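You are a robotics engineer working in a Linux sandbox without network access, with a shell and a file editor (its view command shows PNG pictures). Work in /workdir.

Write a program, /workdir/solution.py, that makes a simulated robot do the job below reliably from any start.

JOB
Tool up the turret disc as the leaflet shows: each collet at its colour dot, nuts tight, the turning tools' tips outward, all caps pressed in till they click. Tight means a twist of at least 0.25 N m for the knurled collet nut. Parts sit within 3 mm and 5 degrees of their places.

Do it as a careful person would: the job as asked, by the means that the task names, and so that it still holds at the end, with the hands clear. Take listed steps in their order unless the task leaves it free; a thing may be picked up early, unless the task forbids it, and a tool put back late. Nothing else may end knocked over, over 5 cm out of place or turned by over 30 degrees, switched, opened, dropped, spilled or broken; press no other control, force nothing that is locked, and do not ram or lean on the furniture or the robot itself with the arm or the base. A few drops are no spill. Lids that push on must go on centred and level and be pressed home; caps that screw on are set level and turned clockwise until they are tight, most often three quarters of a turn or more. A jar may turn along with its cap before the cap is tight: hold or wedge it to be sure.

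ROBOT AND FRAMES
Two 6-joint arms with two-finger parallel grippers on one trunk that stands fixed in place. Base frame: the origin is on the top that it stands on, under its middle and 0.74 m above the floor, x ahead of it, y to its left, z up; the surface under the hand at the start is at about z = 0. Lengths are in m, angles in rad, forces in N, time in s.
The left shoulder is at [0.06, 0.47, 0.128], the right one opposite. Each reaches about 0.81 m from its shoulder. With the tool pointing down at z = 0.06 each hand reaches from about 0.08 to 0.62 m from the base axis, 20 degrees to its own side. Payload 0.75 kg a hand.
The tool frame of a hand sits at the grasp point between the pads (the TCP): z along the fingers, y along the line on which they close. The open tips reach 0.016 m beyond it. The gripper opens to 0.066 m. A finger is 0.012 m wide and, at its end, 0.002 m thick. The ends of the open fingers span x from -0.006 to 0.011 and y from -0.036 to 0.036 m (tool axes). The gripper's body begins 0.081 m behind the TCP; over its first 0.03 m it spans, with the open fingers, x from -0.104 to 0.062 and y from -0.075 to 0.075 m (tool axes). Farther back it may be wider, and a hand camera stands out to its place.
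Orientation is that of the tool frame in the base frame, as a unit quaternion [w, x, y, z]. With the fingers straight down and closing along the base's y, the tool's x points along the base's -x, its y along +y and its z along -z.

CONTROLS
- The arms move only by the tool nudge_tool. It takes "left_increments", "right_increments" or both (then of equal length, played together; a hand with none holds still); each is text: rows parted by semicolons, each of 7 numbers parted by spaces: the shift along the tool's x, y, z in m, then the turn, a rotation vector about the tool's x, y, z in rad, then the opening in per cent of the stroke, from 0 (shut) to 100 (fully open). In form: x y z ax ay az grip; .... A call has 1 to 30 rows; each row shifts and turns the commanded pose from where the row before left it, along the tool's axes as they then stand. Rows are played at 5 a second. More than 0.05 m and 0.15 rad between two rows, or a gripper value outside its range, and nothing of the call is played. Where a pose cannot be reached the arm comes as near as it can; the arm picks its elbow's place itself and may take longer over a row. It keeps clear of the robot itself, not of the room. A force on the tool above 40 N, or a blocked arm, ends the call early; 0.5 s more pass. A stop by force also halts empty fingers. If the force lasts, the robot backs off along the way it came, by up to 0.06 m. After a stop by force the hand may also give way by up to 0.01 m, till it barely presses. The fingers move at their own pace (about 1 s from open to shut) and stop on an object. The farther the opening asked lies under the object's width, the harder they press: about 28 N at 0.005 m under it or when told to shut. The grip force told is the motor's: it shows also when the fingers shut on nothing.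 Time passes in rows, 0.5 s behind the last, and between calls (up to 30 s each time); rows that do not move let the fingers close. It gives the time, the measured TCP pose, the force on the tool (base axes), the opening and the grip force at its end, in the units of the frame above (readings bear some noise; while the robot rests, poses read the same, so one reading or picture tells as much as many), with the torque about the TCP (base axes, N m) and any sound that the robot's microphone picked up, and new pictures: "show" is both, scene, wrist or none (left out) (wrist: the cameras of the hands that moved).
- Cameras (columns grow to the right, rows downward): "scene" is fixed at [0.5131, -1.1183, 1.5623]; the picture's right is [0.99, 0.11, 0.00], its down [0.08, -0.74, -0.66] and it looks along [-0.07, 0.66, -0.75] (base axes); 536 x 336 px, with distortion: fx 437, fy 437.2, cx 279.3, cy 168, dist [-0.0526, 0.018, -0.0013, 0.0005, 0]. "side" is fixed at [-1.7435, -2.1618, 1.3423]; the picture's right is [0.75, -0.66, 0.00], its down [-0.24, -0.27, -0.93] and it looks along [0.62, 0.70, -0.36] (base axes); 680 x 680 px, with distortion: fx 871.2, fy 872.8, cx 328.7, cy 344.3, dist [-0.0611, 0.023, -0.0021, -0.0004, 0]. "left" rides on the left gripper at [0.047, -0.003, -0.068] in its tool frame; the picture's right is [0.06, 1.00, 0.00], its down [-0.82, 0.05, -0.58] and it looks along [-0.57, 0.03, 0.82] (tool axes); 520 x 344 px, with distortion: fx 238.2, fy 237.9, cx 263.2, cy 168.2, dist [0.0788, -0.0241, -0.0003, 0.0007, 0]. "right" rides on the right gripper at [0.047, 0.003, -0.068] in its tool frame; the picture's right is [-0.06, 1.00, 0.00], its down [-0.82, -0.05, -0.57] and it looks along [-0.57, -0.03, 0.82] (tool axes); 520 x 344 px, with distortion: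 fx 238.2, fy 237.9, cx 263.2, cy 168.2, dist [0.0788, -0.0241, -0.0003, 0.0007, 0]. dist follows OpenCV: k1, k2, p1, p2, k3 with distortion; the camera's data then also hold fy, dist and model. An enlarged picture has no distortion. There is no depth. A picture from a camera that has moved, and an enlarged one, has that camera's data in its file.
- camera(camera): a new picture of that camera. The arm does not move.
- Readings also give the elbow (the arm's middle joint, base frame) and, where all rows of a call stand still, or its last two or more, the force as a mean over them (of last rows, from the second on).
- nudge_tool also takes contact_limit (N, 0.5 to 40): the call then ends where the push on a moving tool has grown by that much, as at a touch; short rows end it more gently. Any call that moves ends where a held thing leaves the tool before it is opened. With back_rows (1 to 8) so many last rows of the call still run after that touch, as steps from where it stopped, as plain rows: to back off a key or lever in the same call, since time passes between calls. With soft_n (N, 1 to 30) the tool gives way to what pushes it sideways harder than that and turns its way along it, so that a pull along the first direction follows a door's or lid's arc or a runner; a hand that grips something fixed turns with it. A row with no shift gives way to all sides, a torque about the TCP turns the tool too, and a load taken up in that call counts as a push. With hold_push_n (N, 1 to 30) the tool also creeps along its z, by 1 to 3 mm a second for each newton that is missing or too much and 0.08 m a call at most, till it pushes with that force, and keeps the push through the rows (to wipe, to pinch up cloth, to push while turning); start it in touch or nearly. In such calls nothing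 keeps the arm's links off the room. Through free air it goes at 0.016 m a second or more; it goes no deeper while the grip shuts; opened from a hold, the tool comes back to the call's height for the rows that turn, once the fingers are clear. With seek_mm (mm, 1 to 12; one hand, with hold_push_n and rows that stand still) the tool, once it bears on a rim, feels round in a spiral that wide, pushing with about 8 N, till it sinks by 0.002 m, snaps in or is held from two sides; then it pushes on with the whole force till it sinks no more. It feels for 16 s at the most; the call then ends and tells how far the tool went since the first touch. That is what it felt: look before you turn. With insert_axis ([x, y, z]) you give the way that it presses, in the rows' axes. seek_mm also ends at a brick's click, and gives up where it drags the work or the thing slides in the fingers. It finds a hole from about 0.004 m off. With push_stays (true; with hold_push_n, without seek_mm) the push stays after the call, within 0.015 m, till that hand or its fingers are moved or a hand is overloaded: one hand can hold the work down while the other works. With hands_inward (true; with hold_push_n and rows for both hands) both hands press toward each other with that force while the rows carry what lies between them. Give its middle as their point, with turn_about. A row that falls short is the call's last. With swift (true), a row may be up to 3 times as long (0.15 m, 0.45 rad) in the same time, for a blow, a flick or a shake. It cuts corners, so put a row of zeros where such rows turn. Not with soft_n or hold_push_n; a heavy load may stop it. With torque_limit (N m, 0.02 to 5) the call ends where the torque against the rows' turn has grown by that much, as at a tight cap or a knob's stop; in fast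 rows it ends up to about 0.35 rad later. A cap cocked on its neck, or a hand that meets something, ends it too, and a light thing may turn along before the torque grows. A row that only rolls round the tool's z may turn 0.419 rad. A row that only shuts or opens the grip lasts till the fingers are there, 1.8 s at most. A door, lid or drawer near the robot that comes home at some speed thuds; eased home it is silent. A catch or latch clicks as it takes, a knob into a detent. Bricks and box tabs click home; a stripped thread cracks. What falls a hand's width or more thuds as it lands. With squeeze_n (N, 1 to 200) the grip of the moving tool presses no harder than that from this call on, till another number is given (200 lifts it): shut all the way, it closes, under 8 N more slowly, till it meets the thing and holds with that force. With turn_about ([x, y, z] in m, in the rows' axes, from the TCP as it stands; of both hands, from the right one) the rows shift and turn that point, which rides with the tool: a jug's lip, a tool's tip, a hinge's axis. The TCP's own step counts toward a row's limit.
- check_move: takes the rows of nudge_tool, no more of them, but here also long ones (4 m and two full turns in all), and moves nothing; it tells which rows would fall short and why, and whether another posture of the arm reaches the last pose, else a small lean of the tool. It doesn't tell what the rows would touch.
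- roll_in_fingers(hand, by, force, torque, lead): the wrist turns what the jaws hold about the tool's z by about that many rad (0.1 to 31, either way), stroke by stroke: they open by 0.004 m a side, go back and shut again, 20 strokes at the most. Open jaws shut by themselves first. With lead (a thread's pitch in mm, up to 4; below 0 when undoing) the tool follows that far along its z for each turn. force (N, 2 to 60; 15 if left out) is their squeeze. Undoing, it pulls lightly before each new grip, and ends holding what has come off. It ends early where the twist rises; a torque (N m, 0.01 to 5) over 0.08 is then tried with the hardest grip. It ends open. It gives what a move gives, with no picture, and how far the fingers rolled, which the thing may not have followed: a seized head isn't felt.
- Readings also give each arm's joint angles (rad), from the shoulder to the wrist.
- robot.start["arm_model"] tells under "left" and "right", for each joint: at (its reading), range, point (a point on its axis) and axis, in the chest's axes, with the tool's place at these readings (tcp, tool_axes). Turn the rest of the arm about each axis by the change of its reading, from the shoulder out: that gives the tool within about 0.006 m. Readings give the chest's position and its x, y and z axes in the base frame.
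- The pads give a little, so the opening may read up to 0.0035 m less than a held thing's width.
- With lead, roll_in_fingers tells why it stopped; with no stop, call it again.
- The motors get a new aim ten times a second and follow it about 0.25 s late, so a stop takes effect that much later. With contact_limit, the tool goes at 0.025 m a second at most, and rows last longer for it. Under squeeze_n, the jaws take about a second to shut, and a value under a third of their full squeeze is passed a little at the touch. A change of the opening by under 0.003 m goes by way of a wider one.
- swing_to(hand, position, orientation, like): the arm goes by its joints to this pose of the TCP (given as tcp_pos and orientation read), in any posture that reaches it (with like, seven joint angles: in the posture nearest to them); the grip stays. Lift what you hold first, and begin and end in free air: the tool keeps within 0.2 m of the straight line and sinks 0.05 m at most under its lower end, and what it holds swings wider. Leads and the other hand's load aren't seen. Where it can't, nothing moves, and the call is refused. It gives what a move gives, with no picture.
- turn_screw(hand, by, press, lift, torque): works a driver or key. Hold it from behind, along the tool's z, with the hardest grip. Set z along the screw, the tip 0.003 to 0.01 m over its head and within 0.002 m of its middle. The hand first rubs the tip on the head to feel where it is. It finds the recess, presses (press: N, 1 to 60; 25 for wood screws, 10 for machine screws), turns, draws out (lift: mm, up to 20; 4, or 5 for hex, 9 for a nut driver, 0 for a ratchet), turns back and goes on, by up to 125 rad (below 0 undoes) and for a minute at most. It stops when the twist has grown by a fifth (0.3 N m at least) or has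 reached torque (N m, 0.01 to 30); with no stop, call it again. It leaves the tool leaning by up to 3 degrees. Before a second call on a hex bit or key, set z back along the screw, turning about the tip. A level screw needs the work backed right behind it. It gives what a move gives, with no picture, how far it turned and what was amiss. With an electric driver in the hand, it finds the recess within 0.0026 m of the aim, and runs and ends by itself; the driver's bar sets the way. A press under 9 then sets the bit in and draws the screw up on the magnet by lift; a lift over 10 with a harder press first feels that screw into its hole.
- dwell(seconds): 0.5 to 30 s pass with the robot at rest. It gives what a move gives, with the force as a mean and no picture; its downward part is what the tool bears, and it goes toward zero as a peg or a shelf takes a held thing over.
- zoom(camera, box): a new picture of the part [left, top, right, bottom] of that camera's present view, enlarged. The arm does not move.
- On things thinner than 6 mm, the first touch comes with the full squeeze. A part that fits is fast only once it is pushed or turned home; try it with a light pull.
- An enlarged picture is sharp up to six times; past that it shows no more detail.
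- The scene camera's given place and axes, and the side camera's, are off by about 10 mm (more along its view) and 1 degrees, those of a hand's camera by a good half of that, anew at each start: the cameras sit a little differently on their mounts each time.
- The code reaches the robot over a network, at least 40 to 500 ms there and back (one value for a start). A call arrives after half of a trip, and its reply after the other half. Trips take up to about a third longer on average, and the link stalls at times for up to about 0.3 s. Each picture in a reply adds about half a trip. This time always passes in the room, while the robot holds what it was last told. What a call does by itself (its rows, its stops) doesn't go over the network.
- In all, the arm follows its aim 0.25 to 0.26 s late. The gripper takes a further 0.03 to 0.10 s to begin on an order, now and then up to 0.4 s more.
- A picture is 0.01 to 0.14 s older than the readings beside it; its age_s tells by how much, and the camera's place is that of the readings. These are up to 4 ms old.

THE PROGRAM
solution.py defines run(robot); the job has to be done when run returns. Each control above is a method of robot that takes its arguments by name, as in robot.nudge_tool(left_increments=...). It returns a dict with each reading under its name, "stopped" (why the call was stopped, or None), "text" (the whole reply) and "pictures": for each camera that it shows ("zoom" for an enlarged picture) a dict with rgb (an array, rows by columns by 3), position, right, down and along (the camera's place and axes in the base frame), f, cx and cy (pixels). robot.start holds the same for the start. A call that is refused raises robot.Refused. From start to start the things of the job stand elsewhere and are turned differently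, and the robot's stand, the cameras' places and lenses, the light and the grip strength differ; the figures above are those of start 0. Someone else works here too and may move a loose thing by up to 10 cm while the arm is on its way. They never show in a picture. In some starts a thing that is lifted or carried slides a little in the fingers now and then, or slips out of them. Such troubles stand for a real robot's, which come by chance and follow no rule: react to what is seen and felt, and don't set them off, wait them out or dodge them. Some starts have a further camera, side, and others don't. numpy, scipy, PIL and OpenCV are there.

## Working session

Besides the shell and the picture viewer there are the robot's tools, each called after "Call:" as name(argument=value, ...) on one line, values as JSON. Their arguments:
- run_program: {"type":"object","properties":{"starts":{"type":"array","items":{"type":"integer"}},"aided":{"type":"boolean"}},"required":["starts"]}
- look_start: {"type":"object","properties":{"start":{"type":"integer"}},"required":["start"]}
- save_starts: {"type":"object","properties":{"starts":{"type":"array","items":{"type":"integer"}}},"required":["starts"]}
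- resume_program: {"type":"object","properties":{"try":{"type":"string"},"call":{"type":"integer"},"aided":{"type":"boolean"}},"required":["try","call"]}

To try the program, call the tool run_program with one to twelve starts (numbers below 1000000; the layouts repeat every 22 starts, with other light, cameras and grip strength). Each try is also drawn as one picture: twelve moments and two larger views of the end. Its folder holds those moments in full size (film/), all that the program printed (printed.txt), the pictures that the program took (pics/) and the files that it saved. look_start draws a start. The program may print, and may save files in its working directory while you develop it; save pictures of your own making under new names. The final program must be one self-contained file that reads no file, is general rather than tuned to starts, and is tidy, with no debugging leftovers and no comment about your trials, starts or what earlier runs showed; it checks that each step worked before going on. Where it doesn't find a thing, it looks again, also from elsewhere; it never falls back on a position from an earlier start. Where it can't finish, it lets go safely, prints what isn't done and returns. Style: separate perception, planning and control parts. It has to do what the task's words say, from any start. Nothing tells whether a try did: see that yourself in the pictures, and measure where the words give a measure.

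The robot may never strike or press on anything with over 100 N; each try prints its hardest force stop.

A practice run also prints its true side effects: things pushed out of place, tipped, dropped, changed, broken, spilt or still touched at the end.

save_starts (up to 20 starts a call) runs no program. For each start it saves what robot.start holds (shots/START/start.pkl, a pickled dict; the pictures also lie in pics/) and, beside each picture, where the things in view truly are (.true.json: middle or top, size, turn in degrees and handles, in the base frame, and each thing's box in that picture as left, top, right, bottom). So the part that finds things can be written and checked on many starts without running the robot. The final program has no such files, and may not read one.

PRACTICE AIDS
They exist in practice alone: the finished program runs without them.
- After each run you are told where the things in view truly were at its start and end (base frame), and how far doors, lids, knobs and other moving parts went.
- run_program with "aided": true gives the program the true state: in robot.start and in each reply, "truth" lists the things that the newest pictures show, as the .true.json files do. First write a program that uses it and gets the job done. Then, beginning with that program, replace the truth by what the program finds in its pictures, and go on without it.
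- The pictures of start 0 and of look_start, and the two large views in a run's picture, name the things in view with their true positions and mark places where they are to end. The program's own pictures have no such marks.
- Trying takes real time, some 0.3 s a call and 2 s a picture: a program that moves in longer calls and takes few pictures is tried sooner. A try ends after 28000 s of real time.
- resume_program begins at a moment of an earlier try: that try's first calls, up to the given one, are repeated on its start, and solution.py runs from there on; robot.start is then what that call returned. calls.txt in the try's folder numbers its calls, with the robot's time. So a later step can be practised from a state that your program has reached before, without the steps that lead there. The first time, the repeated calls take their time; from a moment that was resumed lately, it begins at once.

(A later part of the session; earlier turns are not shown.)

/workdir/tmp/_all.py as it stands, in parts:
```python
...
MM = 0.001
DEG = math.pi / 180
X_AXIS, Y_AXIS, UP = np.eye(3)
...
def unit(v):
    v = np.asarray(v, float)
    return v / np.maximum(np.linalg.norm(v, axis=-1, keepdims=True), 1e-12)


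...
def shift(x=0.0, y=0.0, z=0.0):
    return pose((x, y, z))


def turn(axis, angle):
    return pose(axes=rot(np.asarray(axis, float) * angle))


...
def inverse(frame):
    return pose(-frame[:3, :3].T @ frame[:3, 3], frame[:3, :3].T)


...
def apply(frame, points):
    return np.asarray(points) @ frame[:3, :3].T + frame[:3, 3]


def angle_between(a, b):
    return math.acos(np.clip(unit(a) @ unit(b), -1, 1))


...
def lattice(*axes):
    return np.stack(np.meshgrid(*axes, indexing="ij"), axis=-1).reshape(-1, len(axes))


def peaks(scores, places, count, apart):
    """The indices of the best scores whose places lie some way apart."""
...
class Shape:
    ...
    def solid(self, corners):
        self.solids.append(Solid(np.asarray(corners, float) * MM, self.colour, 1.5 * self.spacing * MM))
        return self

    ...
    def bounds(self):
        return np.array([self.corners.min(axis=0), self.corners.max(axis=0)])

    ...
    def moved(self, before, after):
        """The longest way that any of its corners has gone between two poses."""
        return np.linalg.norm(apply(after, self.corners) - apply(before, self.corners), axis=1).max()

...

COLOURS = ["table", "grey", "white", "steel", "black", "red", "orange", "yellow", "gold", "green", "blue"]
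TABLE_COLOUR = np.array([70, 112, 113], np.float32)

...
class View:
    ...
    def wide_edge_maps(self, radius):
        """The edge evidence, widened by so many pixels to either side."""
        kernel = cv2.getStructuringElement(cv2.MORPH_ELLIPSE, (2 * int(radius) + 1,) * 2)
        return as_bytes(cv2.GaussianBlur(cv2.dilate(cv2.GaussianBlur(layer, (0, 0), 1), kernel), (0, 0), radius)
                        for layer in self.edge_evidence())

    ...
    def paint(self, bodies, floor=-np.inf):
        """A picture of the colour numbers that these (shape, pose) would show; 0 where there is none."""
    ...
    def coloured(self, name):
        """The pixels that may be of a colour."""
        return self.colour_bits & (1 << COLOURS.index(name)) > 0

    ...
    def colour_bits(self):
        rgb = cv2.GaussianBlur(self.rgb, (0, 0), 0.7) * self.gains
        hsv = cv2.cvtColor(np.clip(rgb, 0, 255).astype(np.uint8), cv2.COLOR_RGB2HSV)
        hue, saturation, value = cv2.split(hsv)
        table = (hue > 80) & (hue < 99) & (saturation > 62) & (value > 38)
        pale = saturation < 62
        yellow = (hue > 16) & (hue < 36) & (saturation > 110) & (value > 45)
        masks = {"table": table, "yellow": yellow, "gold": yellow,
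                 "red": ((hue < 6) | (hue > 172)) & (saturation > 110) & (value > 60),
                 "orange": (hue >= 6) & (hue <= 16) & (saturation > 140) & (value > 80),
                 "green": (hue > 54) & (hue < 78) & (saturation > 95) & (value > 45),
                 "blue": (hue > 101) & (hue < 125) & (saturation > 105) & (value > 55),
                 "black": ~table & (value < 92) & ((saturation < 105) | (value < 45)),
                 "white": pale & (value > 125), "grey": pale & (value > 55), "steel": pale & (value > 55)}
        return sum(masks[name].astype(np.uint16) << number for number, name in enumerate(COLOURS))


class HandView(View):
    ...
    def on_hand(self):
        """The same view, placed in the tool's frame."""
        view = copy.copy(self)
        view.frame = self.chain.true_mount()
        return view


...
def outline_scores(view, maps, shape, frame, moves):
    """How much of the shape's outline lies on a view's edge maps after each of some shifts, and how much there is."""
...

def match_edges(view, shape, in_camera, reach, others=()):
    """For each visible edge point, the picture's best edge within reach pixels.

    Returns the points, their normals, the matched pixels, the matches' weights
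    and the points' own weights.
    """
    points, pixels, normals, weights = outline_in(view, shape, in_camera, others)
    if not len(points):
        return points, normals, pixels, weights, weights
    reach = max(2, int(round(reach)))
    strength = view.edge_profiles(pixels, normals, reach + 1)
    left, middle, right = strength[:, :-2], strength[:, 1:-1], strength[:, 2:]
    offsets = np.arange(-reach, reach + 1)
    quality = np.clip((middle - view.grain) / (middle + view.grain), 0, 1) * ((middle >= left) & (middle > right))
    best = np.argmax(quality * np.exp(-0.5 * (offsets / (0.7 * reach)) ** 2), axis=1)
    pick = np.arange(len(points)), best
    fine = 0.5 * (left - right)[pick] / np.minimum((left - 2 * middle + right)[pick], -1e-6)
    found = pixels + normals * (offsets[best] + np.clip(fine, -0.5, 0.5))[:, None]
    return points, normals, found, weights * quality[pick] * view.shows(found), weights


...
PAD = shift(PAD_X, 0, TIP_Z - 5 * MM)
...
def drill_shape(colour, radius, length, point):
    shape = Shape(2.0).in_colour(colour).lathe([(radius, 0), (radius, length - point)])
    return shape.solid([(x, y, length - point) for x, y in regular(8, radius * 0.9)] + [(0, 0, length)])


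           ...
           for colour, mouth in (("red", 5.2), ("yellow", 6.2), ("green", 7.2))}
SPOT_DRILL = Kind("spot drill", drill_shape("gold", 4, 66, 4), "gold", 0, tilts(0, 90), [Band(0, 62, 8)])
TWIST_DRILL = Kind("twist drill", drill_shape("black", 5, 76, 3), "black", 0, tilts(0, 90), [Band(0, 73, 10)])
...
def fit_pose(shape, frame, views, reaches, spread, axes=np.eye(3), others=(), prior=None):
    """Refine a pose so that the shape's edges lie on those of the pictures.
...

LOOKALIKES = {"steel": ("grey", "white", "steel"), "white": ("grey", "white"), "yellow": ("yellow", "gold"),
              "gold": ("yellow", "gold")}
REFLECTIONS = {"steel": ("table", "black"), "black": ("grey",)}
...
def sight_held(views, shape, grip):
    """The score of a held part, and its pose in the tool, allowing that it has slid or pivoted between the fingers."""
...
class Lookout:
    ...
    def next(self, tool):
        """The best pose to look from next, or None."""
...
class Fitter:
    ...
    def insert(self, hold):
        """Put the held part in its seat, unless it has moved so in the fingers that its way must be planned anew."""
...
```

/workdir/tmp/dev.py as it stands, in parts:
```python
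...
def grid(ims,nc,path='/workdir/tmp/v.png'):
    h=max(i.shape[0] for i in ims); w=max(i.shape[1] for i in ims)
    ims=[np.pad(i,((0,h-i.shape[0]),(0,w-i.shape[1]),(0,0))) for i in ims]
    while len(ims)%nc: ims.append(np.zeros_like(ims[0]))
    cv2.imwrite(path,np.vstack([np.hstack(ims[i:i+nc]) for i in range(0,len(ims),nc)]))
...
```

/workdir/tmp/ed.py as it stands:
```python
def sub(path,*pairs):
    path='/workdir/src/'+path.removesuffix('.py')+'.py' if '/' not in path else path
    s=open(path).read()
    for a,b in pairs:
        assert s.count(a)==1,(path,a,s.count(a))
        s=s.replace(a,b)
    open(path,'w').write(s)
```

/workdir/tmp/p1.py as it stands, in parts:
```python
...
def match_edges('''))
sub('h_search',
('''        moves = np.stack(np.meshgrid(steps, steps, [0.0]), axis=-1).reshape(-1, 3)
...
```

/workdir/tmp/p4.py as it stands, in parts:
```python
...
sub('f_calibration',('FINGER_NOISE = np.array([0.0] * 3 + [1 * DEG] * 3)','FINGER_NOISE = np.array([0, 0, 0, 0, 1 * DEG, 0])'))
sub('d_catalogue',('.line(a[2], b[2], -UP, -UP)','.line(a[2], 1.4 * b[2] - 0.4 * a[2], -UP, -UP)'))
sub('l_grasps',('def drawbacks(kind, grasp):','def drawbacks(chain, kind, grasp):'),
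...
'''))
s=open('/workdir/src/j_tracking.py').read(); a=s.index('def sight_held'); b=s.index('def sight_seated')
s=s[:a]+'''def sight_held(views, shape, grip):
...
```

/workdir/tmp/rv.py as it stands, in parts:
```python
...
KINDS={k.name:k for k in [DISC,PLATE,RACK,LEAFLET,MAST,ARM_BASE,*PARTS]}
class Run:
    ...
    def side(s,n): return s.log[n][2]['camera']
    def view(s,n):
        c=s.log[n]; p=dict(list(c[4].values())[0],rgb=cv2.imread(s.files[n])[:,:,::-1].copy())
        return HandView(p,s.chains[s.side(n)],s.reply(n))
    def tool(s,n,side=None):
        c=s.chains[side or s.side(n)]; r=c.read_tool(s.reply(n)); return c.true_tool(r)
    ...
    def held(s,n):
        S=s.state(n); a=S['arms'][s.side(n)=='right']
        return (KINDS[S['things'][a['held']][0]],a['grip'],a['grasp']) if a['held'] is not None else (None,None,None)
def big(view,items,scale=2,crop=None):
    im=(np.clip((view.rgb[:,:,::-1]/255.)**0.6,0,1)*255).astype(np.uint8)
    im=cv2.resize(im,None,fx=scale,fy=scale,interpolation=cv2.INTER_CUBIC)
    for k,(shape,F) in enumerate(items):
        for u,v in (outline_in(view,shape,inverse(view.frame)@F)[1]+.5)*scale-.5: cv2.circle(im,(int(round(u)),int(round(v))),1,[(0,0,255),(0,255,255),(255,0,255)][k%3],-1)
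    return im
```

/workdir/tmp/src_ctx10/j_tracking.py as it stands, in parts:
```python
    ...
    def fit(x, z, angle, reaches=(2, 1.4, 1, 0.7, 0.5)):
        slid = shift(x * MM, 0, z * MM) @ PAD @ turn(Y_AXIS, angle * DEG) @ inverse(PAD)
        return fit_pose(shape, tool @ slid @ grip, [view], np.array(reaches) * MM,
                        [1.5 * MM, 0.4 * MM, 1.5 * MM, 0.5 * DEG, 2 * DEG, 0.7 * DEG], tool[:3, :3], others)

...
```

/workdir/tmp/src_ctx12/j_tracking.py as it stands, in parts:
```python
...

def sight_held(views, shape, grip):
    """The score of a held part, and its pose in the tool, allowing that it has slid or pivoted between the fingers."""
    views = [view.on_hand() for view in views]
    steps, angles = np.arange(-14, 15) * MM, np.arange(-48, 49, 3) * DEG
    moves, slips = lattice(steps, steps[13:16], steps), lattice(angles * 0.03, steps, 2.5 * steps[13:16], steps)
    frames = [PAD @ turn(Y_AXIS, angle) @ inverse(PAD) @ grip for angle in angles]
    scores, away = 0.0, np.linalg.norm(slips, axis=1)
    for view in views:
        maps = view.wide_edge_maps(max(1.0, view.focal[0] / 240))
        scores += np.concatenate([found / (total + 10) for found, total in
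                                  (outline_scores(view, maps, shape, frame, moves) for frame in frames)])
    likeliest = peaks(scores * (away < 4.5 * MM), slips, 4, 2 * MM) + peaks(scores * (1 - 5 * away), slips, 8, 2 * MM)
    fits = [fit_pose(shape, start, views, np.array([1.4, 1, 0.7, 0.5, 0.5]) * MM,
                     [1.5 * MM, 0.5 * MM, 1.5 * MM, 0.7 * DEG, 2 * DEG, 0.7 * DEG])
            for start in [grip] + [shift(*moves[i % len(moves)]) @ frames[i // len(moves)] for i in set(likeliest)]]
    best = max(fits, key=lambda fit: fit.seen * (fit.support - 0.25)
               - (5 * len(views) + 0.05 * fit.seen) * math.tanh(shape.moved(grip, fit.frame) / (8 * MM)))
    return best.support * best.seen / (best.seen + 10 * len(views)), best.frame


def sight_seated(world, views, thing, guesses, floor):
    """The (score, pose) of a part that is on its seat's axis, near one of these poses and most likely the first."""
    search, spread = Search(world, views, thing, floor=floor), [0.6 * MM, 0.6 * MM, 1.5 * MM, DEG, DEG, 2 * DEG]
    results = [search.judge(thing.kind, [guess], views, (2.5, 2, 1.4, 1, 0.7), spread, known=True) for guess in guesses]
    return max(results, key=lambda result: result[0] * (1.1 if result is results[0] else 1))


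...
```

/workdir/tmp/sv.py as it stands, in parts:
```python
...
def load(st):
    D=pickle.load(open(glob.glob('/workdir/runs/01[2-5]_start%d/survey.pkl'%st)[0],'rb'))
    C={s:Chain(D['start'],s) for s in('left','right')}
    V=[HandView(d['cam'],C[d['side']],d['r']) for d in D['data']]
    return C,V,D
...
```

```bash
cd /workdir && cp -r src tmp/src_ctx13 && cat > tmp/t97.py <<'E'
# builds the in-hand test set: last grip fit before each insertion that worked
exec(open('/workdir/tmp/rv.py').read())
import re
S=[]
for r in sorted(glob.glob('/workdir/runs/03[79]_start*/dev.txt')):
    name=r.split('/')[-2]; R=Run(name); fits={f[0]:f[2] for f in R.D['fits'] if f[1]=='held'}; last=None
    for l in open(r):
        m=re.match(r'\[(\d+)\]\s+held (\S+)',l)
        if m: last=(int(m[1]),float(m[2]))
        if 'lower True' in l and last and last[0] in R.files:
            n=last[0]; kind=R.held(n)[0]
            if kind and not(name=='039_start150' and n==1074) and not(name=='039_start151' and n>1200): S.append(dict(name=name,n=n,kind=kind.name,score=last[1],grip=inverse(R.tool(n))@fits[n]))
pickle.dump(S,open('/workdir/tmp/heldset2.pkl','wb')); print(len(S),Counter(d['kind'] for d in S))
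E
python tmp/t97.py
cat > tmp/t98.py <<'E'
exec(open('/workdir/tmp/rv.py').read())
S=pickle.load(open('/workdir/tmp/heldset2.pkl','rb')); part=int(sys.argv[1]); RR={}; res=[]; t0=time.time()
only=os.environ.get('ONLY','')
for i,d in list(enumerate(S))[part::2]:
    if only and not any(w in d['kind'] for w in only.split(',')): continue
    if d['name'] not in RR: RR={d['name']:Run(d['name'])}
    R=RR[d['name']]; v=R.view(d['n']); kind=KINDS[d['kind']]; shape=kind.shape; rng=np.random.default_rng(i); L=shape.bounds[1,2]
    for test in ('same','slid','pivot'):
        s=min(0.028,0.38*L)*rng.uniform(.6,1); a=rng.choice([-1,1])*rng.uniform(10,30)*DEG
        start={'same':shift(*rng.normal(0,.7*MM,3)*(1,0,1))@d['grip'],'slid':d['grip']@shift(z=s),'pivot':PAD@turn(Y_AXIS,a)@inverse(PAD)@d['grip']}[test]
        sc,G=sight_held([v],shape,start); res.append(dict(d,test=test,sc=sc,G=G,miss=np.linalg.norm((inverse(d['grip'])@G)[:2,3]),along=(inverse(d['grip'])@G)[2,3]))
pickle.dump(res,open('/workdir/tmp/heldres%d.pkl'%part,'wb')); print('%.2f s each'%((time.time()-t0)/len(res)))
E
cat > tmp/t99.py <<'E'
import pickle,sys,numpy as np
res=sum((pickle.load(open('/workdir/tmp/heldres%d.pkl'%i,'rb')) for i in (0,1)),[])
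group=lambda k:k if 'tool' in k or 'drill' in k or 'holder' in k or k in('nut','reamer') else k.split()[-1]
bad=lambda d:d['miss']>1.5e-3 or abs(d['along'])>4e-3
for g in sorted({group(d['kind']) for d in res}):
    print(g.ljust(15),' '.join('%s %2d/%d (%d low) %.2f |'%(t,sum(map(bad,D)),len(D),sum(bad(d) and d['sc']<.33 for d in D),np.mean([d['sc'] for d in D])) for t in('same','slid','pivot') for D in [[d for d in res if d['test']==t and group(d['kind'])==g]]))
if len(sys.argv)>1:
    for d in res:
        if bad(d) and d['test']==sys.argv[1]: print(d['name'][-3:],d['n'],d['kind'],'%.2f->%.2f miss %.1f along %.1f'%(d['score'],d['sc'],d['miss']*1e3,d['along']*1e3))
E
export OMP_NUM_THREADS=1; python tmp/t98.py 0 & sleep 1; python tmp/t98.py 1; wait; python tmp/t99.py
```

```text
Traceback (most recent call last):
  File "/workdir/tmp/t97.py", line 9, in <module>
    if m: last=(int(m[1]),float(m[2]))
                          ~~~~~^^^^^^
ValueError: could not convert string to float: '0.62/154'
Traceback (most recent call last):
  File "/workdir/tmp/t98.py", line 2, in <module>
    S=pickle.load(open('/workdir/tmp/heldset2.pkl','rb')); part=int(sys.argv[1]); RR={}; res=[]; t0=time.time()
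                  ~~~~^^^^^^^^^^^^^^^^^^^^^^^^^^^^^^^^^^
FileNotFoundError: [Errno 2] No such file or directory: '/workdir/tmp/heldset2.pkl'
Traceback (most recent call last):
  File "/workdir/tmp/t98.py", line 2, in <module>
    S=pickle.load(open('/workdir/tmp/heldset2.pkl','rb')); part=int(sys.argv[1]); RR={}; res=[]; t0=time.time()
                  ~~~~^^^^^^^^^^^^^^^^^^^^^^^^^^^^^^^^^^
FileNotFoundError: [Errno 2] No such file or directory: '/workdir/tmp/heldset2.pkl'
Traceback (most recent call last):
  File "/workdir/tmp/t99.py", line 6, in <module>
    print(g.ljust(15),' '.join('%s %2d/%d (%d low) %.2f |'%(t,sum(map(bad,D)),len(D),sum(bad(d) and d['sc']<.33 for d in D),np.mean([d['sc'] for d in D])) for t in('same','slid','pivot') for D in [[d for d in res if d['test']==t and group(d['kind'])==g]]))
                      ~~~~~~~~^^^^^^^^^^^^^^^^^^^^^^^^^^^^^^^^^^^^^^^^^^^^^^^^^^^^^^^^^^^^^^^^^^^^^^^^^^^^^^^^^^^^^^^^^^^^^^^^^^^^^^^^^^^^^^^^^^^^^^^^^^^^^^^^^^^^^^^^^^^^^^^^^^^^^^^^^^^^^^^^^^^^^^^^^^^^^^^^^^^^^^^^^^^^^^^^^^^^^^^^^^^^^^^^^^^^^^^^^^^^^^^^^
  File "/workdir/tmp/t99.py", line 6, in <genexpr>
    print(g.ljust(15),' '.join('%s %2d/%d (%d low) %.2f |'%(t,sum(map(bad,D)),len(D),sum(bad(d) and d['sc']<.33 for d in D),np.mean([d['sc'] for d in D])) for t in('same','slid','pivot') for D in [[d for d in res if d['test']==t and group(d['kind'])==g]]))
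                                                                                                                                                                                                                        ~^^^^^^^^
KeyError: 'test'
```

```bash
cd /workdir && sed -i 's/held (\\S+)/held ([\\d.]+)/' tmp/t97.py && python tmp/t97.py && export OMP_NUM_THREADS=1 && (python tmp/t98.py 0 & sleep 1; python tmp/t98.py 1; wait; python tmp/t99.py)
```

```text
194 Counter({'blue cap': 39, 'collet holder': 31, 'nut': 21, 'turning holder': 20, 'orange cap': 15, 'yellow collet': 11, 'green collet': 11, 'red collet': 10, 'spot drill': 10, 'twist drill': 9, 'reamer': 6, 'facing tool': 6, 'threading tool': 5})
0.50 s each
0.51 s each
cap             same  3/54 (0 low) 0.64 | slid  3/54 (0 low) 0.64 | pivot  3/54 (0 low) 0.64 |
collet          same  1/32 (0 low) 0.63 | slid  2/32 (0 low) 0.63 | pivot  2/32 (0 low) 0.63 |
collet holder   same  2/31 (0 low) 0.55 | slid 30/31 (19 low) 0.31 | pivot  4/31 (0 low) 0.55 |
facing tool     same  0/6 (0 low) 0.66 | slid  5/6 (1 low) 0.43 | pivot  0/6 (0 low) 0.66 |
nut             same  0/21 (0 low) 0.59 | slid  0/21 (0 low) 0.59 | pivot  0/21 (0 low) 0.59 |
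reamer          same  0/6 (0 low) 0.57 | slid  6/6 (2 low) 0.40 | pivot  0/6 (0 low) 0.58 |
spot drill      same  1/10 (0 low) 0.62 | slid 10/10 (1 low) 0.48 | pivot  3/10 (1 low) 0.61 |
threading tool  same  0/5 (0 low) 0.59 | slid  3/5 (0 low) 0.45 | pivot  1/5 (0 low) 0.57 |
turning holder  same  1/20 (0 low) 0.57 | slid 16/20 (7 low) 0.41 | pivot  2/20 (0 low) 0.56 |
twist drill     same  2/9 (0 low) 0.49 | slid  8/9 (3 low) 0.38 | pivot  6/9 (2 low) 0.43 |
```

```bash
cd /workdir && cat tmp/ed.py && diff -rq src tmp/src_ctx13; python tmp/t99.py same | tail -11
```

```text
def sub(path,*pairs):
    path='/workdir/src/'+path.removesuffix('.py')+'.py' if '/' not in path else path
    s=open(path).read()
    for a,b in pairs:
        assert s.count(a)==1,(path,a,s.count(a))
        s=s.replace(a,b)
    open(path,'w').write(s)
twist drill     same  2/9 (0 low) 0.49 | slid  8/9 (3 low) 0.38 | pivot  6/9 (2 low) 0.43 |
140 740 blue cap 0.80->0.72 miss 1.7 along -0.1
142 555 yellow collet 0.85->0.77 miss 1.9 along -0.2
143 450 turning holder 0.38->0.39 miss 1.9 along -0.4
139 699 spot drill 0.79->0.52 miss 15.7 along -13.4
140 1207 blue cap 0.75->0.68 miss 1.7 along -0.6
142 360 collet holder 0.60->0.58 miss 1.6 along 0.2
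143 393 collet holder 0.49->0.48 miss 1.9 along 0.1
143 754 twist drill 0.77->0.42 miss 17.6 along -8.8
144 177 blue cap 0.67->0.61 miss 1.6 along 0.1
153 988 twist drill 0.36->0.34 miss 1.8 along -0.7
```

```bash
cd /workdir && python - <<'E'
import sys; sys.path.insert(0,'tmp')
from ed import sub
sub('c_view',
('''TABLE_COLOUR = np''','''VIVID = COLOURS[5:]
TABLE_COLOUR = np'''),
('''def match_edges(''','''def vivid_agreement(views, shape, frame, floor=-np.inf):
    """How well a shape's brightly coloured part covers such pixels in and beside its outline, from 0 to 1."""
    colour = next((solid.colour for solid in shape.solids if solid.colour in VIVID), None)
    both, either = 6.0, 6.0   # in square millimetres
    for view in views if colour else ():
        scale = view.focal[0] * MM / np.linalg.norm(apply(frame, shape.middle) - view.frame[:3, 3])
        painted = view.paint([(shape, frame)], floor)
        near = cv2.dilate(painted, np.ones((2 * int(6 * scale) + 1,) * 2)) > 0
        expected, seen = (painted == COLOURS.index(colour)) & ~view.blocked, view.coloured(colour) & near & ~view.blocked
        both, either = both + (expected & seen).sum() / scale ** 2, either + (expected | seen).sum() / scale ** 2
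    return both / either


def match_edges('''))
s=open('src/j_tracking.py').read()
a=s.index('def sight_held'); b=s.index('def sight_seated')
s=s[:a]+'''def slide_range(shape):
    """How far a part may slide along its axis and still be in the fingers."""
    return max(14 * MM, 0.42 * shape.bounds[1, 2])


def sight_held(views, shape, grip):
    """The score of a held part, and its pose in the tool, allowing that it has slid or pivoted between the fingers."""
    views = [view.on_hand() for view in views]
    axis, angles = unit(grip[:3, 2] * (1, 0, 1)), np.arange(-48, 49, 3) * DEG
    along, across = (np.arange(-count, count + 1) * MM for count in (round(slide_range(shape) / MM), 12))
    moves = lattice(across, across[11:14], along) @ np.array([np.cross(Y_AXIS, axis), Y_AXIS, axis])
    slips = lattice(angles * 0.03, across, 2.5 * across[11:14], along)
    frames = [PAD @ turn(Y_AXIS, angle) @ inverse(PAD) @ grip for angle in angles]
    scores, away = 0.0, np.linalg.norm(slips, axis=1)
    for view in views:
        maps = view.wide_edge_maps(max(1.0, view.focal[0] / 240))
        scores += np.concatenate([found / (total + 10) for found, total in
                                  (outline_scores(view, maps, shape, frame, moves) for frame in frames)])
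    straight = np.abs(slips[:, :2]).max(axis=1) < 2.5 * MM
    likeliest = (peaks(scores * (away < 4.5 * MM), slips, 4, 2 * MM) + peaks(scores * (1 - 5 * away), slips, 8, 2 * MM)
                 + peaks(scores * straight, slips, 6, 5 * MM))
    fits = [fit_pose(shape, start, views, np.array([1.4, 1, 0.7, 0.5, 0.5]) * MM,
                     [1.5 * MM, 0.5 * MM, 1.5 * MM, 0.7 * DEG, 2 * DEG, 0.7 * DEG])
            for start in [grip] + [shift(*moves[i % len(moves)]) @ frames[i // len(moves)] for i in set(likeliest)]]
    best, colour = max(((fit, vivid_agreement(views, shape, fit.frame)) for fit in fits),
                       key=lambda pair: pair[0].seen * (pair[0].support - 0.25) + 20 * len(views) * pair[1]
                       - (5 * len(views) + 0.05 * pair[0].seen) * math.tanh(shape.moved(grip, pair[0].frame) / (8 * MM)))
    return best.support * best.seen / (best.seen + 10 * len(views)) * min(1, 0.6 + 0.7 * colour), best.frame


'''+s[b:]
open('src/j_tracking.py','w').write(s)
E
export OMP_NUM_THREADS=1 && (python tmp/t98.py 0 & sleep 1; python tmp/t98.py 1; wait; python tmp/t99.py slid)
```

```text
0.64 s each
0.67 s each
cap             same  3/54 (0 low) 0.64 | slid  3/54 (0 low) 0.64 | pivot  4/54 (0 low) 0.64 |
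collet          same  1/32 (0 low) 0.61 | slid  0/32 (0 low) 0.61 | pivot  2/32 (0 low) 0.62 |
collet holder   same  3/31 (0 low) 0.55 | slid  5/31 (1 low) 0.54 | pivot  5/31 (0 low) 0.54 |
facing tool     same  0/6 (0 low) 0.62 | slid  0/6 (0 low) 0.59 | pivot  0/6 (0 low) 0.62 |
nut             same  0/21 (0 low) 0.59 | slid  0/21 (0 low) 0.60 | pivot  0/21 (0 low) 0.59 |
reamer          same  0/6 (0 low) 0.58 | slid  2/6 (0 low) 0.55 | pivot  0/6 (0 low) 0.57 |
spot drill      same  1/10 (0 low) 0.48 | slid  5/10 (3 low) 0.43 | pivot  3/10 (3 low) 0.44 |
threading tool  same  0/5 (0 low) 0.51 | slid  0/5 (0 low) 0.48 | pivot  0/5 (0 low) 0.51 |
turning holder  same  1/20 (0 low) 0.57 | slid  2/20 (0 low) 0.57 | pivot  2/20 (0 low) 0.57 |
twist drill     same  4/9 (0 low) 0.49 | slid  7/9 (2 low) 0.43 | pivot  7/9 (1 low) 0.45 |
139 833 twist drill 0.75->0.38 miss 1.1 along 9.1
140 740 blue cap 0.80->0.72 miss 1.7 along -0.1
142 752 spot drill 0.72->0.20 miss 0.3 along 23.4
143 450 turning holder 0.38->0.39 miss 1.9 along -0.5
147 586 turning holder 0.52->0.55 miss 2.3 along 3.1
148 481 collet holder 0.65->0.57 miss 2.2 along -0.2
150 830 twist drill 0.54->0.42 miss 0.1 along 20.4
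151 704 spot drill 0.73->0.56 miss 1.8 along -4.9
153 1047 reamer 0.53->0.57 miss 1.8 along 9.5
139 699 spot drill 0.79->0.23 miss 1.0 along 21.5
140 1207 blue cap 0.75->0.69 miss 1.7 along -0.6
142 360 collet holder 0.60->0.58 miss 1.5 along 0.2
143 393 collet holder 0.49->0.48 miss 1.9 along 0.1
143 754 twist drill 0.77->0.32 miss 0.2 along 21.1
144 177 blue cap 0.67->0.61 miss 1.6 along 0.2
147 394 collet holder 0.47->0.40 miss 1.2 along 18.8
147 788 twist drill 0.56->0.61 miss 2.2 along -3.9
148 798 spot drill 0.70->0.48 miss 3.0 along -6.0
148 892 reamer 0.34->0.34 miss 0.2 along 27.3
150 320 collet holder 0.49->0.33 miss 1.6 along 18.9
150 679 spot drill 0.45->0.28 miss 1.7 along 21.6
152 668 twist drill 0.31->0.35 miss 5.2 along -1.5
153 988 twist drill 0.36->0.23 miss 0.5 along 25.6
154 706 twist drill 0.49->0.37 miss 1.7 along 21.1
```

```bash
cd /workdir && cat > tmp/t100.py <<'E'
exec(open('/workdir/tmp/rv.py').read())
res=sum((pickle.load(open('/workdir/tmp/heldres%d.pkl'%i,'rb')) for i in (0,1)),[]); ims=[]
for a in sys.argv[2:]:
    nm,n=a.split(':'); d=next(d for d in res if d['name'].endswith(nm) and d['n']==int(n) and d['test']==sys.argv[1]); R=Run(d['name']); v=R.view(d['n']).on_hand(); sh=KINDS[d['kind']].shape
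    im=big(v,[(sh,d['grip']),(sh,d['G'])],0.85); m=cv2.resize((v.coloured('gold')*255).astype(np.uint8),im.shape[1::-1])
    cv2.drawContours(im,cv2.findContours(m,cv2.RETR_LIST,cv2.CHAIN_APPROX_NONE)[0],-1,(255,0,0),1)
    cv2.putText(im,'%s %.2f'%(a,vivid_agreement([v],sh,d['grip'])),(4,16),0,.5,(0,255,255),2); ims.append(im)
grid(ims,3)
E
python tmp/t100.py slid 142:752 139:699 151:704 148:798 150:679 139:833 150:830 143:754 154:706
```

```text
(no output)
```

View /workdir/tmp/v.png

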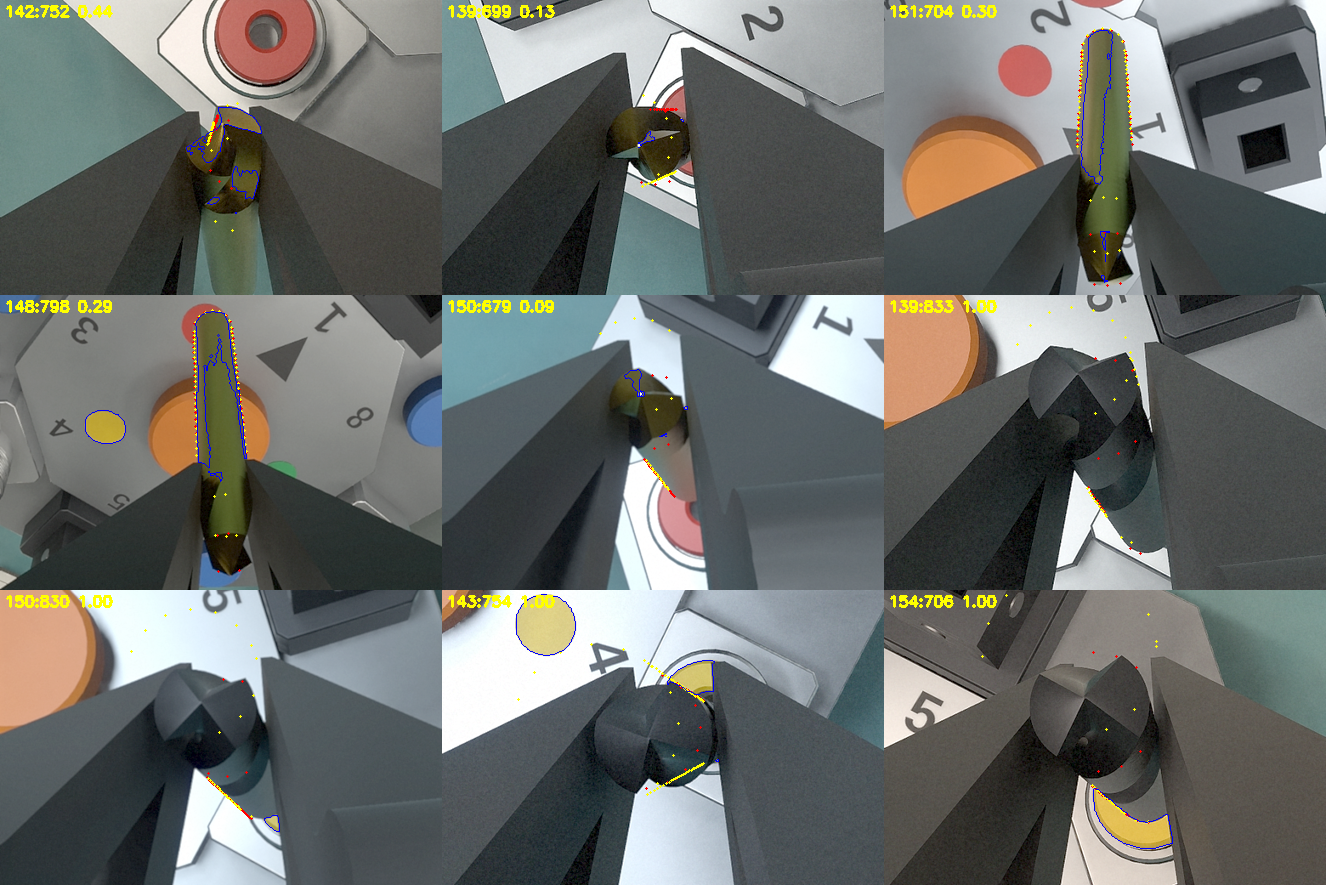

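```bash
cd /workdir && python tmp/t99.py same | tail -13; python tmp/t99.py pivot | grep "drill"; python tmp/t100.py same 139:699 143:754 153:988 152:668 139:833 154:706 2>&1 | tail -1;  for s in 148 153 154; do grep -B7 "TROUBLE.*slipped" runs/039_start$s/dev.txt | grep -v "seat \|pre " | cut -c1-140; echo; done
```

```text
139 374 collet holder 0.62->0.59 miss 3.3 along 0.9
139 833 twist drill 0.75->0.38 miss 2.0 along -4.3
140 740 blue cap 0.80->0.72 miss 1.7 along -0.1
142 555 yellow collet 0.85->0.74 miss 1.9 along -0.3
143 450 turning holder 0.38->0.41 miss 1.9 along -0.5
139 699 spot drill 0.79->0.34 miss 15.7 along -13.7
140 1207 blue cap 0.75->0.68 miss 1.7 along -0.6
142 360 collet holder 0.60->0.58 miss 1.6 along 0.2
143 393 collet holder 0.49->0.48 miss 1.9 along 0.1
143 754 twist drill 0.77->0.44 miss 19.3 along -20.2
144 177 blue cap 0.67->0.61 miss 1.6 along 0.1
147 788 twist drill 0.56->0.62 miss 1.8 along -3.2
153 988 twist drill 0.36->0.34 miss 1.8 along -0.7
spot drill      same  1/10 (0 low) 0.48 | slid  5/10 (3 low) 0.43 | pivot  3/10 (3 low) 0.44 |
twist drill     same  4/9 (0 low) 0.49 | slid  7/9 (2 low) 0.43 | pivot  7/9 (1 low) 0.45 |
139 833 twist drill 0.75->0.41 miss 0.0 along -13.3
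142 752 spot drill 0.72->0.19 miss 19.9 along 5.0
150 830 twist drill 0.54->0.46 miss 0.2 along -6.5
139 699 spot drill 0.79->0.32 miss 14.1 along 0.8
143 754 twist drill 0.77->0.44 miss 11.2 along -28.1
147 788 twist drill 0.56->0.61 miss 2.2 along -3.8
150 679 spot drill 0.45->0.08 miss 11.5 along 0.3
151 739 twist drill 0.56->0.45 miss 1.7 along -4.3
153 988 twist drill 0.36->0.18 miss 11.3 along 0.7
154 706 twist drill 0.49->0.40 miss 7.1 along -7.8
[560]  lower True (0.3, 0) -0.3,0.2,52 0.4,1.2,51 0.0,0.6,46 0.5,0.9,45 0.5,1.0,41 0.4,1.0,38 0.4,1.1,35 -0.2,0.6,33 0.4,1.0,31 -0.2,1.1,28 
[567]  done 0.57 [ 0.3 -0.3 -0.8] tilt 0.2
[567] == the turning holder at station 5 t=766 real 700
[567] pick turning holder [220.5 333.2  37.7] up 1.0 l p50 h58 w32 c0.5 o48
[575]  grabbed gap 31.6 [-0.3  0.2  0.   0.2  0.4  0.2]
[579]      stopped in row 1 (left hand): the held thing left the tool; the comman
[579] TROUBLE the turning holder slipped from the left hand

[486] == the turning holder at station 5 t=740 real 655
[486] pick turning holder [517.1 135.7  35.5] up 1.0 l p29 h57 w32 c0.6 o48
[489] TROUBLE the turning holder is not where it was seen
[520] pick turning holder [589.  375.   37.1] up 1.0 l p29 h40 w46 c1.0 o62
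[531]  grabbed gap 45.8 [-0.5 -0.   1.1  0.6 -0.   0.8]
[534] TROUBLE the turning holder slipped from the left hand
[555] pick turning holder [590.6 374.8  33.8] up 1.0 l p-25 h39 w46 c0.1 o62
[563]  grabbed gap 45.8 [-0.9 -0.1 -0.6 -0.1 -0.   0. ]
[568] insert the turning holder at station 5 l p-25 h40 w46 c1.7 o62
[569]      stopped in row 18 (left hand): the held thing left the tool; the comma
[569] TROUBLE the right arm was stopped on its way: stopped in row 18 (left hand): the held thing left the tool; the commanded pose is now t
[581] insert the turning holder at station 5 l p-25 h40 w46 c3.7 o62
[582] TROUBLE the turning holder slipped from the left hand

[399]  lower True (0.3, 0) 0.6,0.8,48 0.1,0.7,44 0.7,0.5,40 1.2,-0.7,37 0.9,-0.9,34 -0.4,0.7,30 -0.4,0.6,27 -0.4,0.4,18 -0.6,0.3,11 -0.4,0.5
[405]  done 0.52 [ 0.6  0.4 -0.3] tilt 0.3
[405] == the turning holder at station 5 t=615 real 558
[405] pick turning holder [630.4 484.5  39.1] up 1.0 l p-19 h40 w46 c0.1 o62
[414]  grabbed gap 45.8 [-0.5  0.1  1.   0.3 -0.5 -0.1]
[420] TROUBLE the turning holder slipped from the left hand
```

```bash
cd /workdir && cat > tmp/t101.py <<'E'
import pickle,glob,sys,re,numpy as np
for r in sorted(glob.glob('/workdir/runs/03[79]_start*/dev.txt')):
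    D=pickle.load(open(r.replace('dev.txt','log.pkl'),'rb')); L={c[0]:c for c in D['log']}; out=[]; pk=None
    for l in open(r):
        if '] pick' in l: pk=l
        m=re.match(r'\[(\d+)\]\s+grabbed gap (\S+)',l)
        if m and 'holder' in pk:
            n=int(m[1]); side=list(L[n][2])[0].split('_')[0]; w=re.search(r' (p\S+) h(\d+) w(\d+)',pk)
            out.append('%s%s %s h%s %s/%.0fN'%(pk.split()[2][0].upper(),side[0],w[1],w[2],m[2],L[n][3][side+'_finger_force']))
        if 'slipped' in l: out.append('SLIP' if 'holder' in l else 'slip-other')
    print(r.split('/')[-2][-3:],' | '.join(out))
for nm,a,b in(('154',413,421),('153',530,535),('148',574,580)):
    D=pickle.load(open('/workdir/runs/039_start%s/log.pkl'%nm,'rb'))
    print(nm,[(c[0],round(c[3]['t'],1),round(c[3]['left_finger_gap']*1e3,1),round(c[3]['left_tcp_pos'][2]*1e3),c[3]['left_wrist_force'][2],c[3].get('heard')) for c in D['log'] if a<=c[0]<=b])
E
python tmp/t101.py
```

```text
139 Cl p-14 h39 45.7/29N | Cl p0 h38 45.7/29N | Cl p19 h40 45.7/28N | Tl p9 h56 31.9/29N | Tl p39 h64 31.9/29N
140 
141 
142 Cl p-9 h39 45.8/33N | Cl p0 h37 45.8/32N | Cl p25 h40 45.8/33N | Tl p-4 h37 45.8/33N | Tl p0 h54 31.7/33N
143 Cl p-14 h39 45.6/33N | Cl p0 h37 45.6/33N | Cl p0 h37 45.6/33N | Tl p-9 h54 31.6/32N | Tl p0 h54 31.6/33N
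144 Cl p-14 h39 45.9/33N | Cl p0 h37 45.9/32N
145 
146 slip-other
147 Cl p-29 h40 45.6/31N | Cr p-25 h40 45.9/31N | Cl p-14 h39 45.6/31N | Tl p29 h40 45.6/31N | Tl p29 h57 31.6/31N
148 Cr p29 h57 31.2/33N | Cl p29 h55 30.4/33N | Cl p4 h39 45.6/33N | Tl p50 h58 31.6/33N | SLIP | Tl p50 h65 31.6/33N | Tl p-9 h54 31.6/33N
149 
150 Cl p-19 h39 45.7/32N | Cl p0 h37 45.7/33N | Cl p0 h38 45.7/33N | Tl p-19 h40 45.7/33N | Tl p-4 h54 31.6/33N
151 Cl p-4 h37 45.8/25N | Cl p29 h40 45.8/26N | Cl p-59 h32 45.8/25N | Cl p0 h37 45.8/25N | Tl p0 h54 31.7/25N | Tl p0 h61 31.7/25N
152 Cl p-4 h37 45.6/32N | Cl p0 h37 45.6/33N | Cl p-4 h37 45.6/32N | Tl p0 h54 31.6/33N | Tl p50 h41 45.6/32N
153 Cl p-29 h40 45.8/33N | Cl p25 h38 45.8/33N | Cl p0 h37 45.8/33N | Tl p29 h40 45.8/33N | SLIP | Tl p-25 h39 45.8/32N | SLIP | Tl p160 h44 45.8/33N | Tr p160 h44 31.7/33N | Tl p39 h40 45.8/33N
154 Cl p-25 h40 45.8/33N | Cl p0 h37 45.8/33N | Cl p29 h40 45.8/33N | Tl p-19 h40 45.8/33N | SLIP | Tl p-19 h40 45.8/32N | Tl p-14 h39 45.8/33N
154 [(413, 627.6, 61.7, 57, 3.3, None), (414, 629.3, 45.8, 55, 7.5, None), (415, 630.0, 45.8, 55, -7.1, None), (416, 630.8, 45.8, 63, -8.6, None), (417, 631.6, 45.8, 77, -8.1, None), (418, 632.4, 45.8, 84, -9.5, None), (419, 633.1, 45.8, 92, -10.6, None), (420, 634.4, 0.9, 108, -4.5, None), (421, 635.4, 12.9, 109, -4.5, None)]
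153 [(530, 835.0, 61.8, 57, 3.3, None), (531, 836.6, 45.8, 57, 3.0, None), (532, 837.5, 45.8, 58, -5.2, None), (533, 838.4, 47.0, 76, -1.5, None), (534, 839.3, 31.7, 77, -5.8, None), (535, 840.4, 43.8, 79, -5.1, None)]
148 [(574, 774.5, 47.6, 74, 2.0, None), (575, 775.5, 31.6, 74, 2.7, None), (576, 776.2, 31.6, 81, -10.4, None), (577, 777.0, 31.6, 95, -10.6, None), (578, 777.8, 33.4, 111, -5.5, None), (579, 779.0, 0.0, 115, 2.0, None), (580, 779.9, 12.0, 115, 1.0, None)]
```

```bash
cd /workdir && python - <<'E'
import sys; sys.path.insert(0,'tmp')
from ed import sub
sub('c_view',('''VIVID = COLOURS[5:]
''','''VIVID = ("red", "orange", "yellow", "gold", "green", "blue")
'''))
sub('d_catalogue',('''drill_shape("gold", 4, 66, 4), "gold"''','''drill_shape("brass", 4, 66, 4), "brass"'''))
sub('c_view',('''"gold", "green", "blue"]''','''"gold", "brass", "green", "blue"]'''),('''"gold": yellow,''','''"gold": yellow, "brass": yellow,'''))
sub('h_search',('''LOOKALIKES = {"steel": ("grey", "white", "steel"), "white": ("grey", "white"), "yellow": ("yellow", "gold"),
              "gold": ("yellow", "gold")}''','''YELLOWS = ("yellow", "gold", "brass")
LOOKALIKES = {"steel": ("grey", "white", "steel"), "white": ("grey", "white"), **dict.fromkeys(YELLOWS, YELLOWS)}'''))
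s=open('tmp/t98.py').read()
s=s.replace("only=os","CAND=[]\n_va=vivid_agreement; _fp=fit_pose\ndef fit_pose(*a,**k):\n    f=_fp(*a,**k); CAND.append([f.seen,f.support,_va(a[2],a[0],f.frame),a[0].moved(start,f.frame),np.linalg.norm((inverse(d['grip'])@f.frame)[:2,3]),(inverse(d['grip'])@f.frame)[2,3],angle_between(start[:3,2],f.frame[:3,2])]); return f\nonly=os")
s=s.replace("sc,G=sight_held","del CAND[:]; sc,G=sight_held").replace("res.append(dict(d,","res.append(dict(d,cand=np.array(CAND),")
open('tmp/t98.py','w').write(s)
E
export OMP_NUM_THREADS=1 && (python tmp/t98.py 0 & sleep 1; python tmp/t98.py 1; wait)
cat > tmp/t102.py <<'E'
import pickle,numpy as np,itertools
res=sum((pickle.load(open('/workdir/tmp/heldres%d.pkl'%i,'rb')) for i in (0,1)),[])
out=[]
for b,kc,p0,p1,p2 in itertools.product((.15,.25,.35),(0,10,20,40),(2,5,8),(0,.05),(0,3,6)):
    n={'same':[0,0],'slid':[0,0],'pivot':[0,0]}
    for d in res:
        seen,sup,col,mv,miss,al,ang=d['cand'].T
        i=np.argmax(seen*(sup-b)+kc*col-(p0+p1*seen)*np.tanh(mv/.008)-p2*np.tanh(mv/.025))
        n[d['test']][0]+=miss[i]>.002 or abs(al[i])>.004; n[d['test']][1]+=miss[i]>.004 or abs(al[i])>.008
    out.append((4*sum(n['same'])+sum(n['slid'])+sum(n['pivot']),b,kc,p0,p1,p2,[[int(x) for x in v] for v in n.values()]))
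for o in sorted(out)[:8]+[o for o in out if o[1:6]==(.25,20,5,.05,0)]: print(o)
for d in res:
    if d['test']=='same' and 'drill' in d['kind']:
        c=d['cand']; far=c[c[:,3]>.005]; m=lambda c:c[np.argmax(c[:,0]*(c[:,1]-.25))][[0,1,3]]*(1,1,1e3); print(d['name'][-3:],d['n'],d['kind'],m(c[c[:,3]<=.005]).round(2),m(far).round(2))
E
python tmp/t102.py
```

```text
0.63 s each
0.66 s each
(np.int64(66), 0.35, 0, 8, 0.05, 0, [[2, 0], [19, 15], [16, 8]])
(np.int64(66), 0.35, 10, 8, 0.05, 0, [[2, 0], [19, 15], [16, 8]])
(np.int64(67), 0.35, 0, 8, 0, 3, [[2, 0], [19, 15], [16, 9]])
(np.int64(67), 0.35, 10, 8, 0, 3, [[2, 0], [19, 15], [16, 9]])
(np.int64(67), 0.35, 20, 8, 0, 3, [[2, 0], [19, 15], [16, 9]])
(np.int64(68), 0.25, 10, 8, 0, 6, [[2, 0], [18, 14], [17, 11]])
(np.int64(68), 0.25, 20, 8, 0, 6, [[2, 0], [18, 14], [17, 11]])
(np.int64(68), 0.35, 20, 8, 0.05, 0, [[2, 0], [19, 15], [17, 9]])
(np.int64(78), 0.25, 20, 5, 0.05, 0, [[4, 2], [18, 13], [15, 8]])
139 833 twist drill [15.91  0.62  2.66] [18.36  0.69 26.15]
142 752 spot drill [15.65  0.56  1.1 ] [15.    0.4  14.94]
143 714 spot drill [43.    0.87  0.68] [50.    0.64  6.01]
147 739 spot drill [52.    0.82  4.38] [52.    0.76  5.28]
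148 835 twist drill [66.    0.71  0.99] [79.    0.59 14.16]
150 830 twist drill [20.97  0.79  0.43] [21.71  0.78  6.39]
151 704 spot drill [49.    0.89  1.09] [57.75  0.73  7.78]
152 622 spot drill [54.    0.78  0.75] [60.    0.7   6.85]
153 949 spot drill [55.    0.79  1.2 ] [50.    0.73  6.2 ]
154 668 spot drill [44.    0.79  0.99] [42.    0.6   5.69]
139 699 spot drill [13.44  0.59  3.8 ] [26.35  0.73 21.31]
143 754 twist drill [14.93  0.35  0.42] [35.45  0.56 28.74]
147 788 twist drill [56.    0.72  2.01] [61.    0.72  5.29]
148 798 spot drill [52.    0.84  0.48] [60.    0.67  7.31]
150 679 spot drill [16.5   0.78  1.9 ] [18.11  0.77 16.85]
151 739 twist drill [66.    0.67  1.82] [76.    0.55 17.41]
152 668 twist drill [13.31  0.79  1.03] [18.24  0.65 32.25]
153 988 twist drill [13.15  0.69  3.04] [28.35  0.57 31.25]
154 706 twist drill [19.25  0.77  0.51] [24.25  0.61 26.86]
```

```bash
cd /workdir && python - <<'E'
import sys; sys.path.insert(0,'tmp')
from ed import sub
sub('j_tracking',('''    best, colour = max(((fit, vivid_agreement(views, shape, fit.frame)) for fit in fits),
                       key=lambda pair: pair[0].seen * (pair[0].support - 0.25) + 20 * len(views) * pair[1]
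                       - (5 * len(views) + 0.05 * pair[0].seen) * math.tanh(shape.moved(grip, pair[0].frame) / (8 * MM)))
    return best.support * best.seen / (best.seen + 10 * len(views)) * min(1, 0.6 + 0.7 * colour), best.frame
''','''    best = max(fits, key=lambda fit: fit.seen * (fit.support - 0.33) + 15 * len(views) * vivid_agreement(views, shape, fit.frame)
               - (8 * len(views) + 0.05 * fit.seen) * math.tanh(shape.moved(grip, fit.frame) / (8 * MM)))
    return best.support * best.seen / (best.seen + 10 * len(views)), best.frame
'''))
E
grep -n "stands\|free_rests" src/*.py | cut -c1-170; cat tmp/t15.py
```

```text
src/d_catalogue.py:147:        self.stands = np.ptp(shape.corners[shape.corners[:, 2] < MM, 0]) > 11 * MM or len(rests) == 1
src/d_catalogue.py:148:        self.free_rests = self.rests if self.stands else self.rests[1:]
src/g_world.py:40:        """The rack, if a thing at this pose stands in one of its holes."""
src/h_search.py:46:        """Places on the table and on the fixtures where something of the kind's colour stands out."""
src/h_search.py:131:        for rest in kind.free_rests:
src/h_search.py:141:        """The best pose for a thing of the kind that stands in a hole: (score, pose)."""
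src/l_grasps.py:123:    it travels straight up from there or down to there; floor is the level of what it stands on or in;
src/n_routes.py:89:        if self.kind.stands:
src/n_routes.py:191:        routes = [self.by_table(source, rest, onward=False) for rest in self.kind.free_rests for source in sources]
src/q_scout.py:91:        """Find everything that the job needs, and what stands in its way."""
src/s_fitter.py:124:        """Look that the part stands on its seat's axis; returns how many millimetres it is above its place."""
exec(open('/workdir/tmp/sv.py').read())
def desc(h,rise=0.04):
    if h.chain is None: return '-'
    G=h.grasp.frame; return '%s p%d h%.0f w%d c%.1f s%.3f'%(h.chain.side[0],h.grasp.family[2],apply(G,(PAD_X,0,TIP_Z))[2]*1000,h.grasp.width,h.cost,h.chain.stretch(shift(z=rise)@h.tool))
first=int(os.environ.get('FROM',0))
for st in map(int,sys.argv[1:]):
    C,V,D=load(st); E=pickle.load(open('tmp/world%d.pkl'%st,'rb')); W=World(C.values()); del V
    for n,f in E['things'][3:]: W.add(KINDS[n],f)
    W.on_table=E.get('on_table',W.on_table)
    disc=W.all_of(DISC)[0].frame; rack=W.all_of(RACK)[0].frame
    if rack[1,0]>0.7 or abs(rack[1,0])<0.7 and rack[0,0]<0: rack=rack@turn(UP,np.pi)
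    for row,holes in RACK_ROWS:
        for k,h in zip(row,holes[::-1]): W.add(k,rack@h@turn(UP,np.pi))
    print(st,disc[:2,3],'rack',rack[:2,3],round(heading(rack)/DEG)); T0=time.time(); ways=Counter()
    for n,step in enumerate(STEPS):
        c=[t for t in W.all_of(step.kind) if not t.fitted]
        if not c: continue
        th=c[0]
        if n>=first:
            t0=time.time()
            th,route=choose_part(W,list(C.values()),step,c); d=0; t1=time.time()
            ways[route.way]+=1; rise=(step.entry+step.over+HOVER)*MM if route.way=='seat' else 0.03
            top=max([h.chain.stretch(shift(z=z)@h.tool) for h,z in((route.start,.04),(route.end,rise)) if h.chain],default=1)
            if route.cost>float(os.environ.get('MIN',0)) or top>(0.945 if step.kind in HOLDERS else 0.965): print('  %-24s d%.1f %s %.1f'%(str(step)[4:].replace('at station ',''),d,route.way,route.cost),desc(route.start),'|',desc(route.end,rise),'|',desc(route.taker,0),'' if route.way!='table' else 'up%.1f'%route.end.frame[2,2],'%.0f+%.0fs'%(t1-t0,time.time()-t1))
        th.frame=disc@step.place; th.fitted=True
    print('  time %.0f'%(time.time()-T0),dict(ways),flush=True)
```

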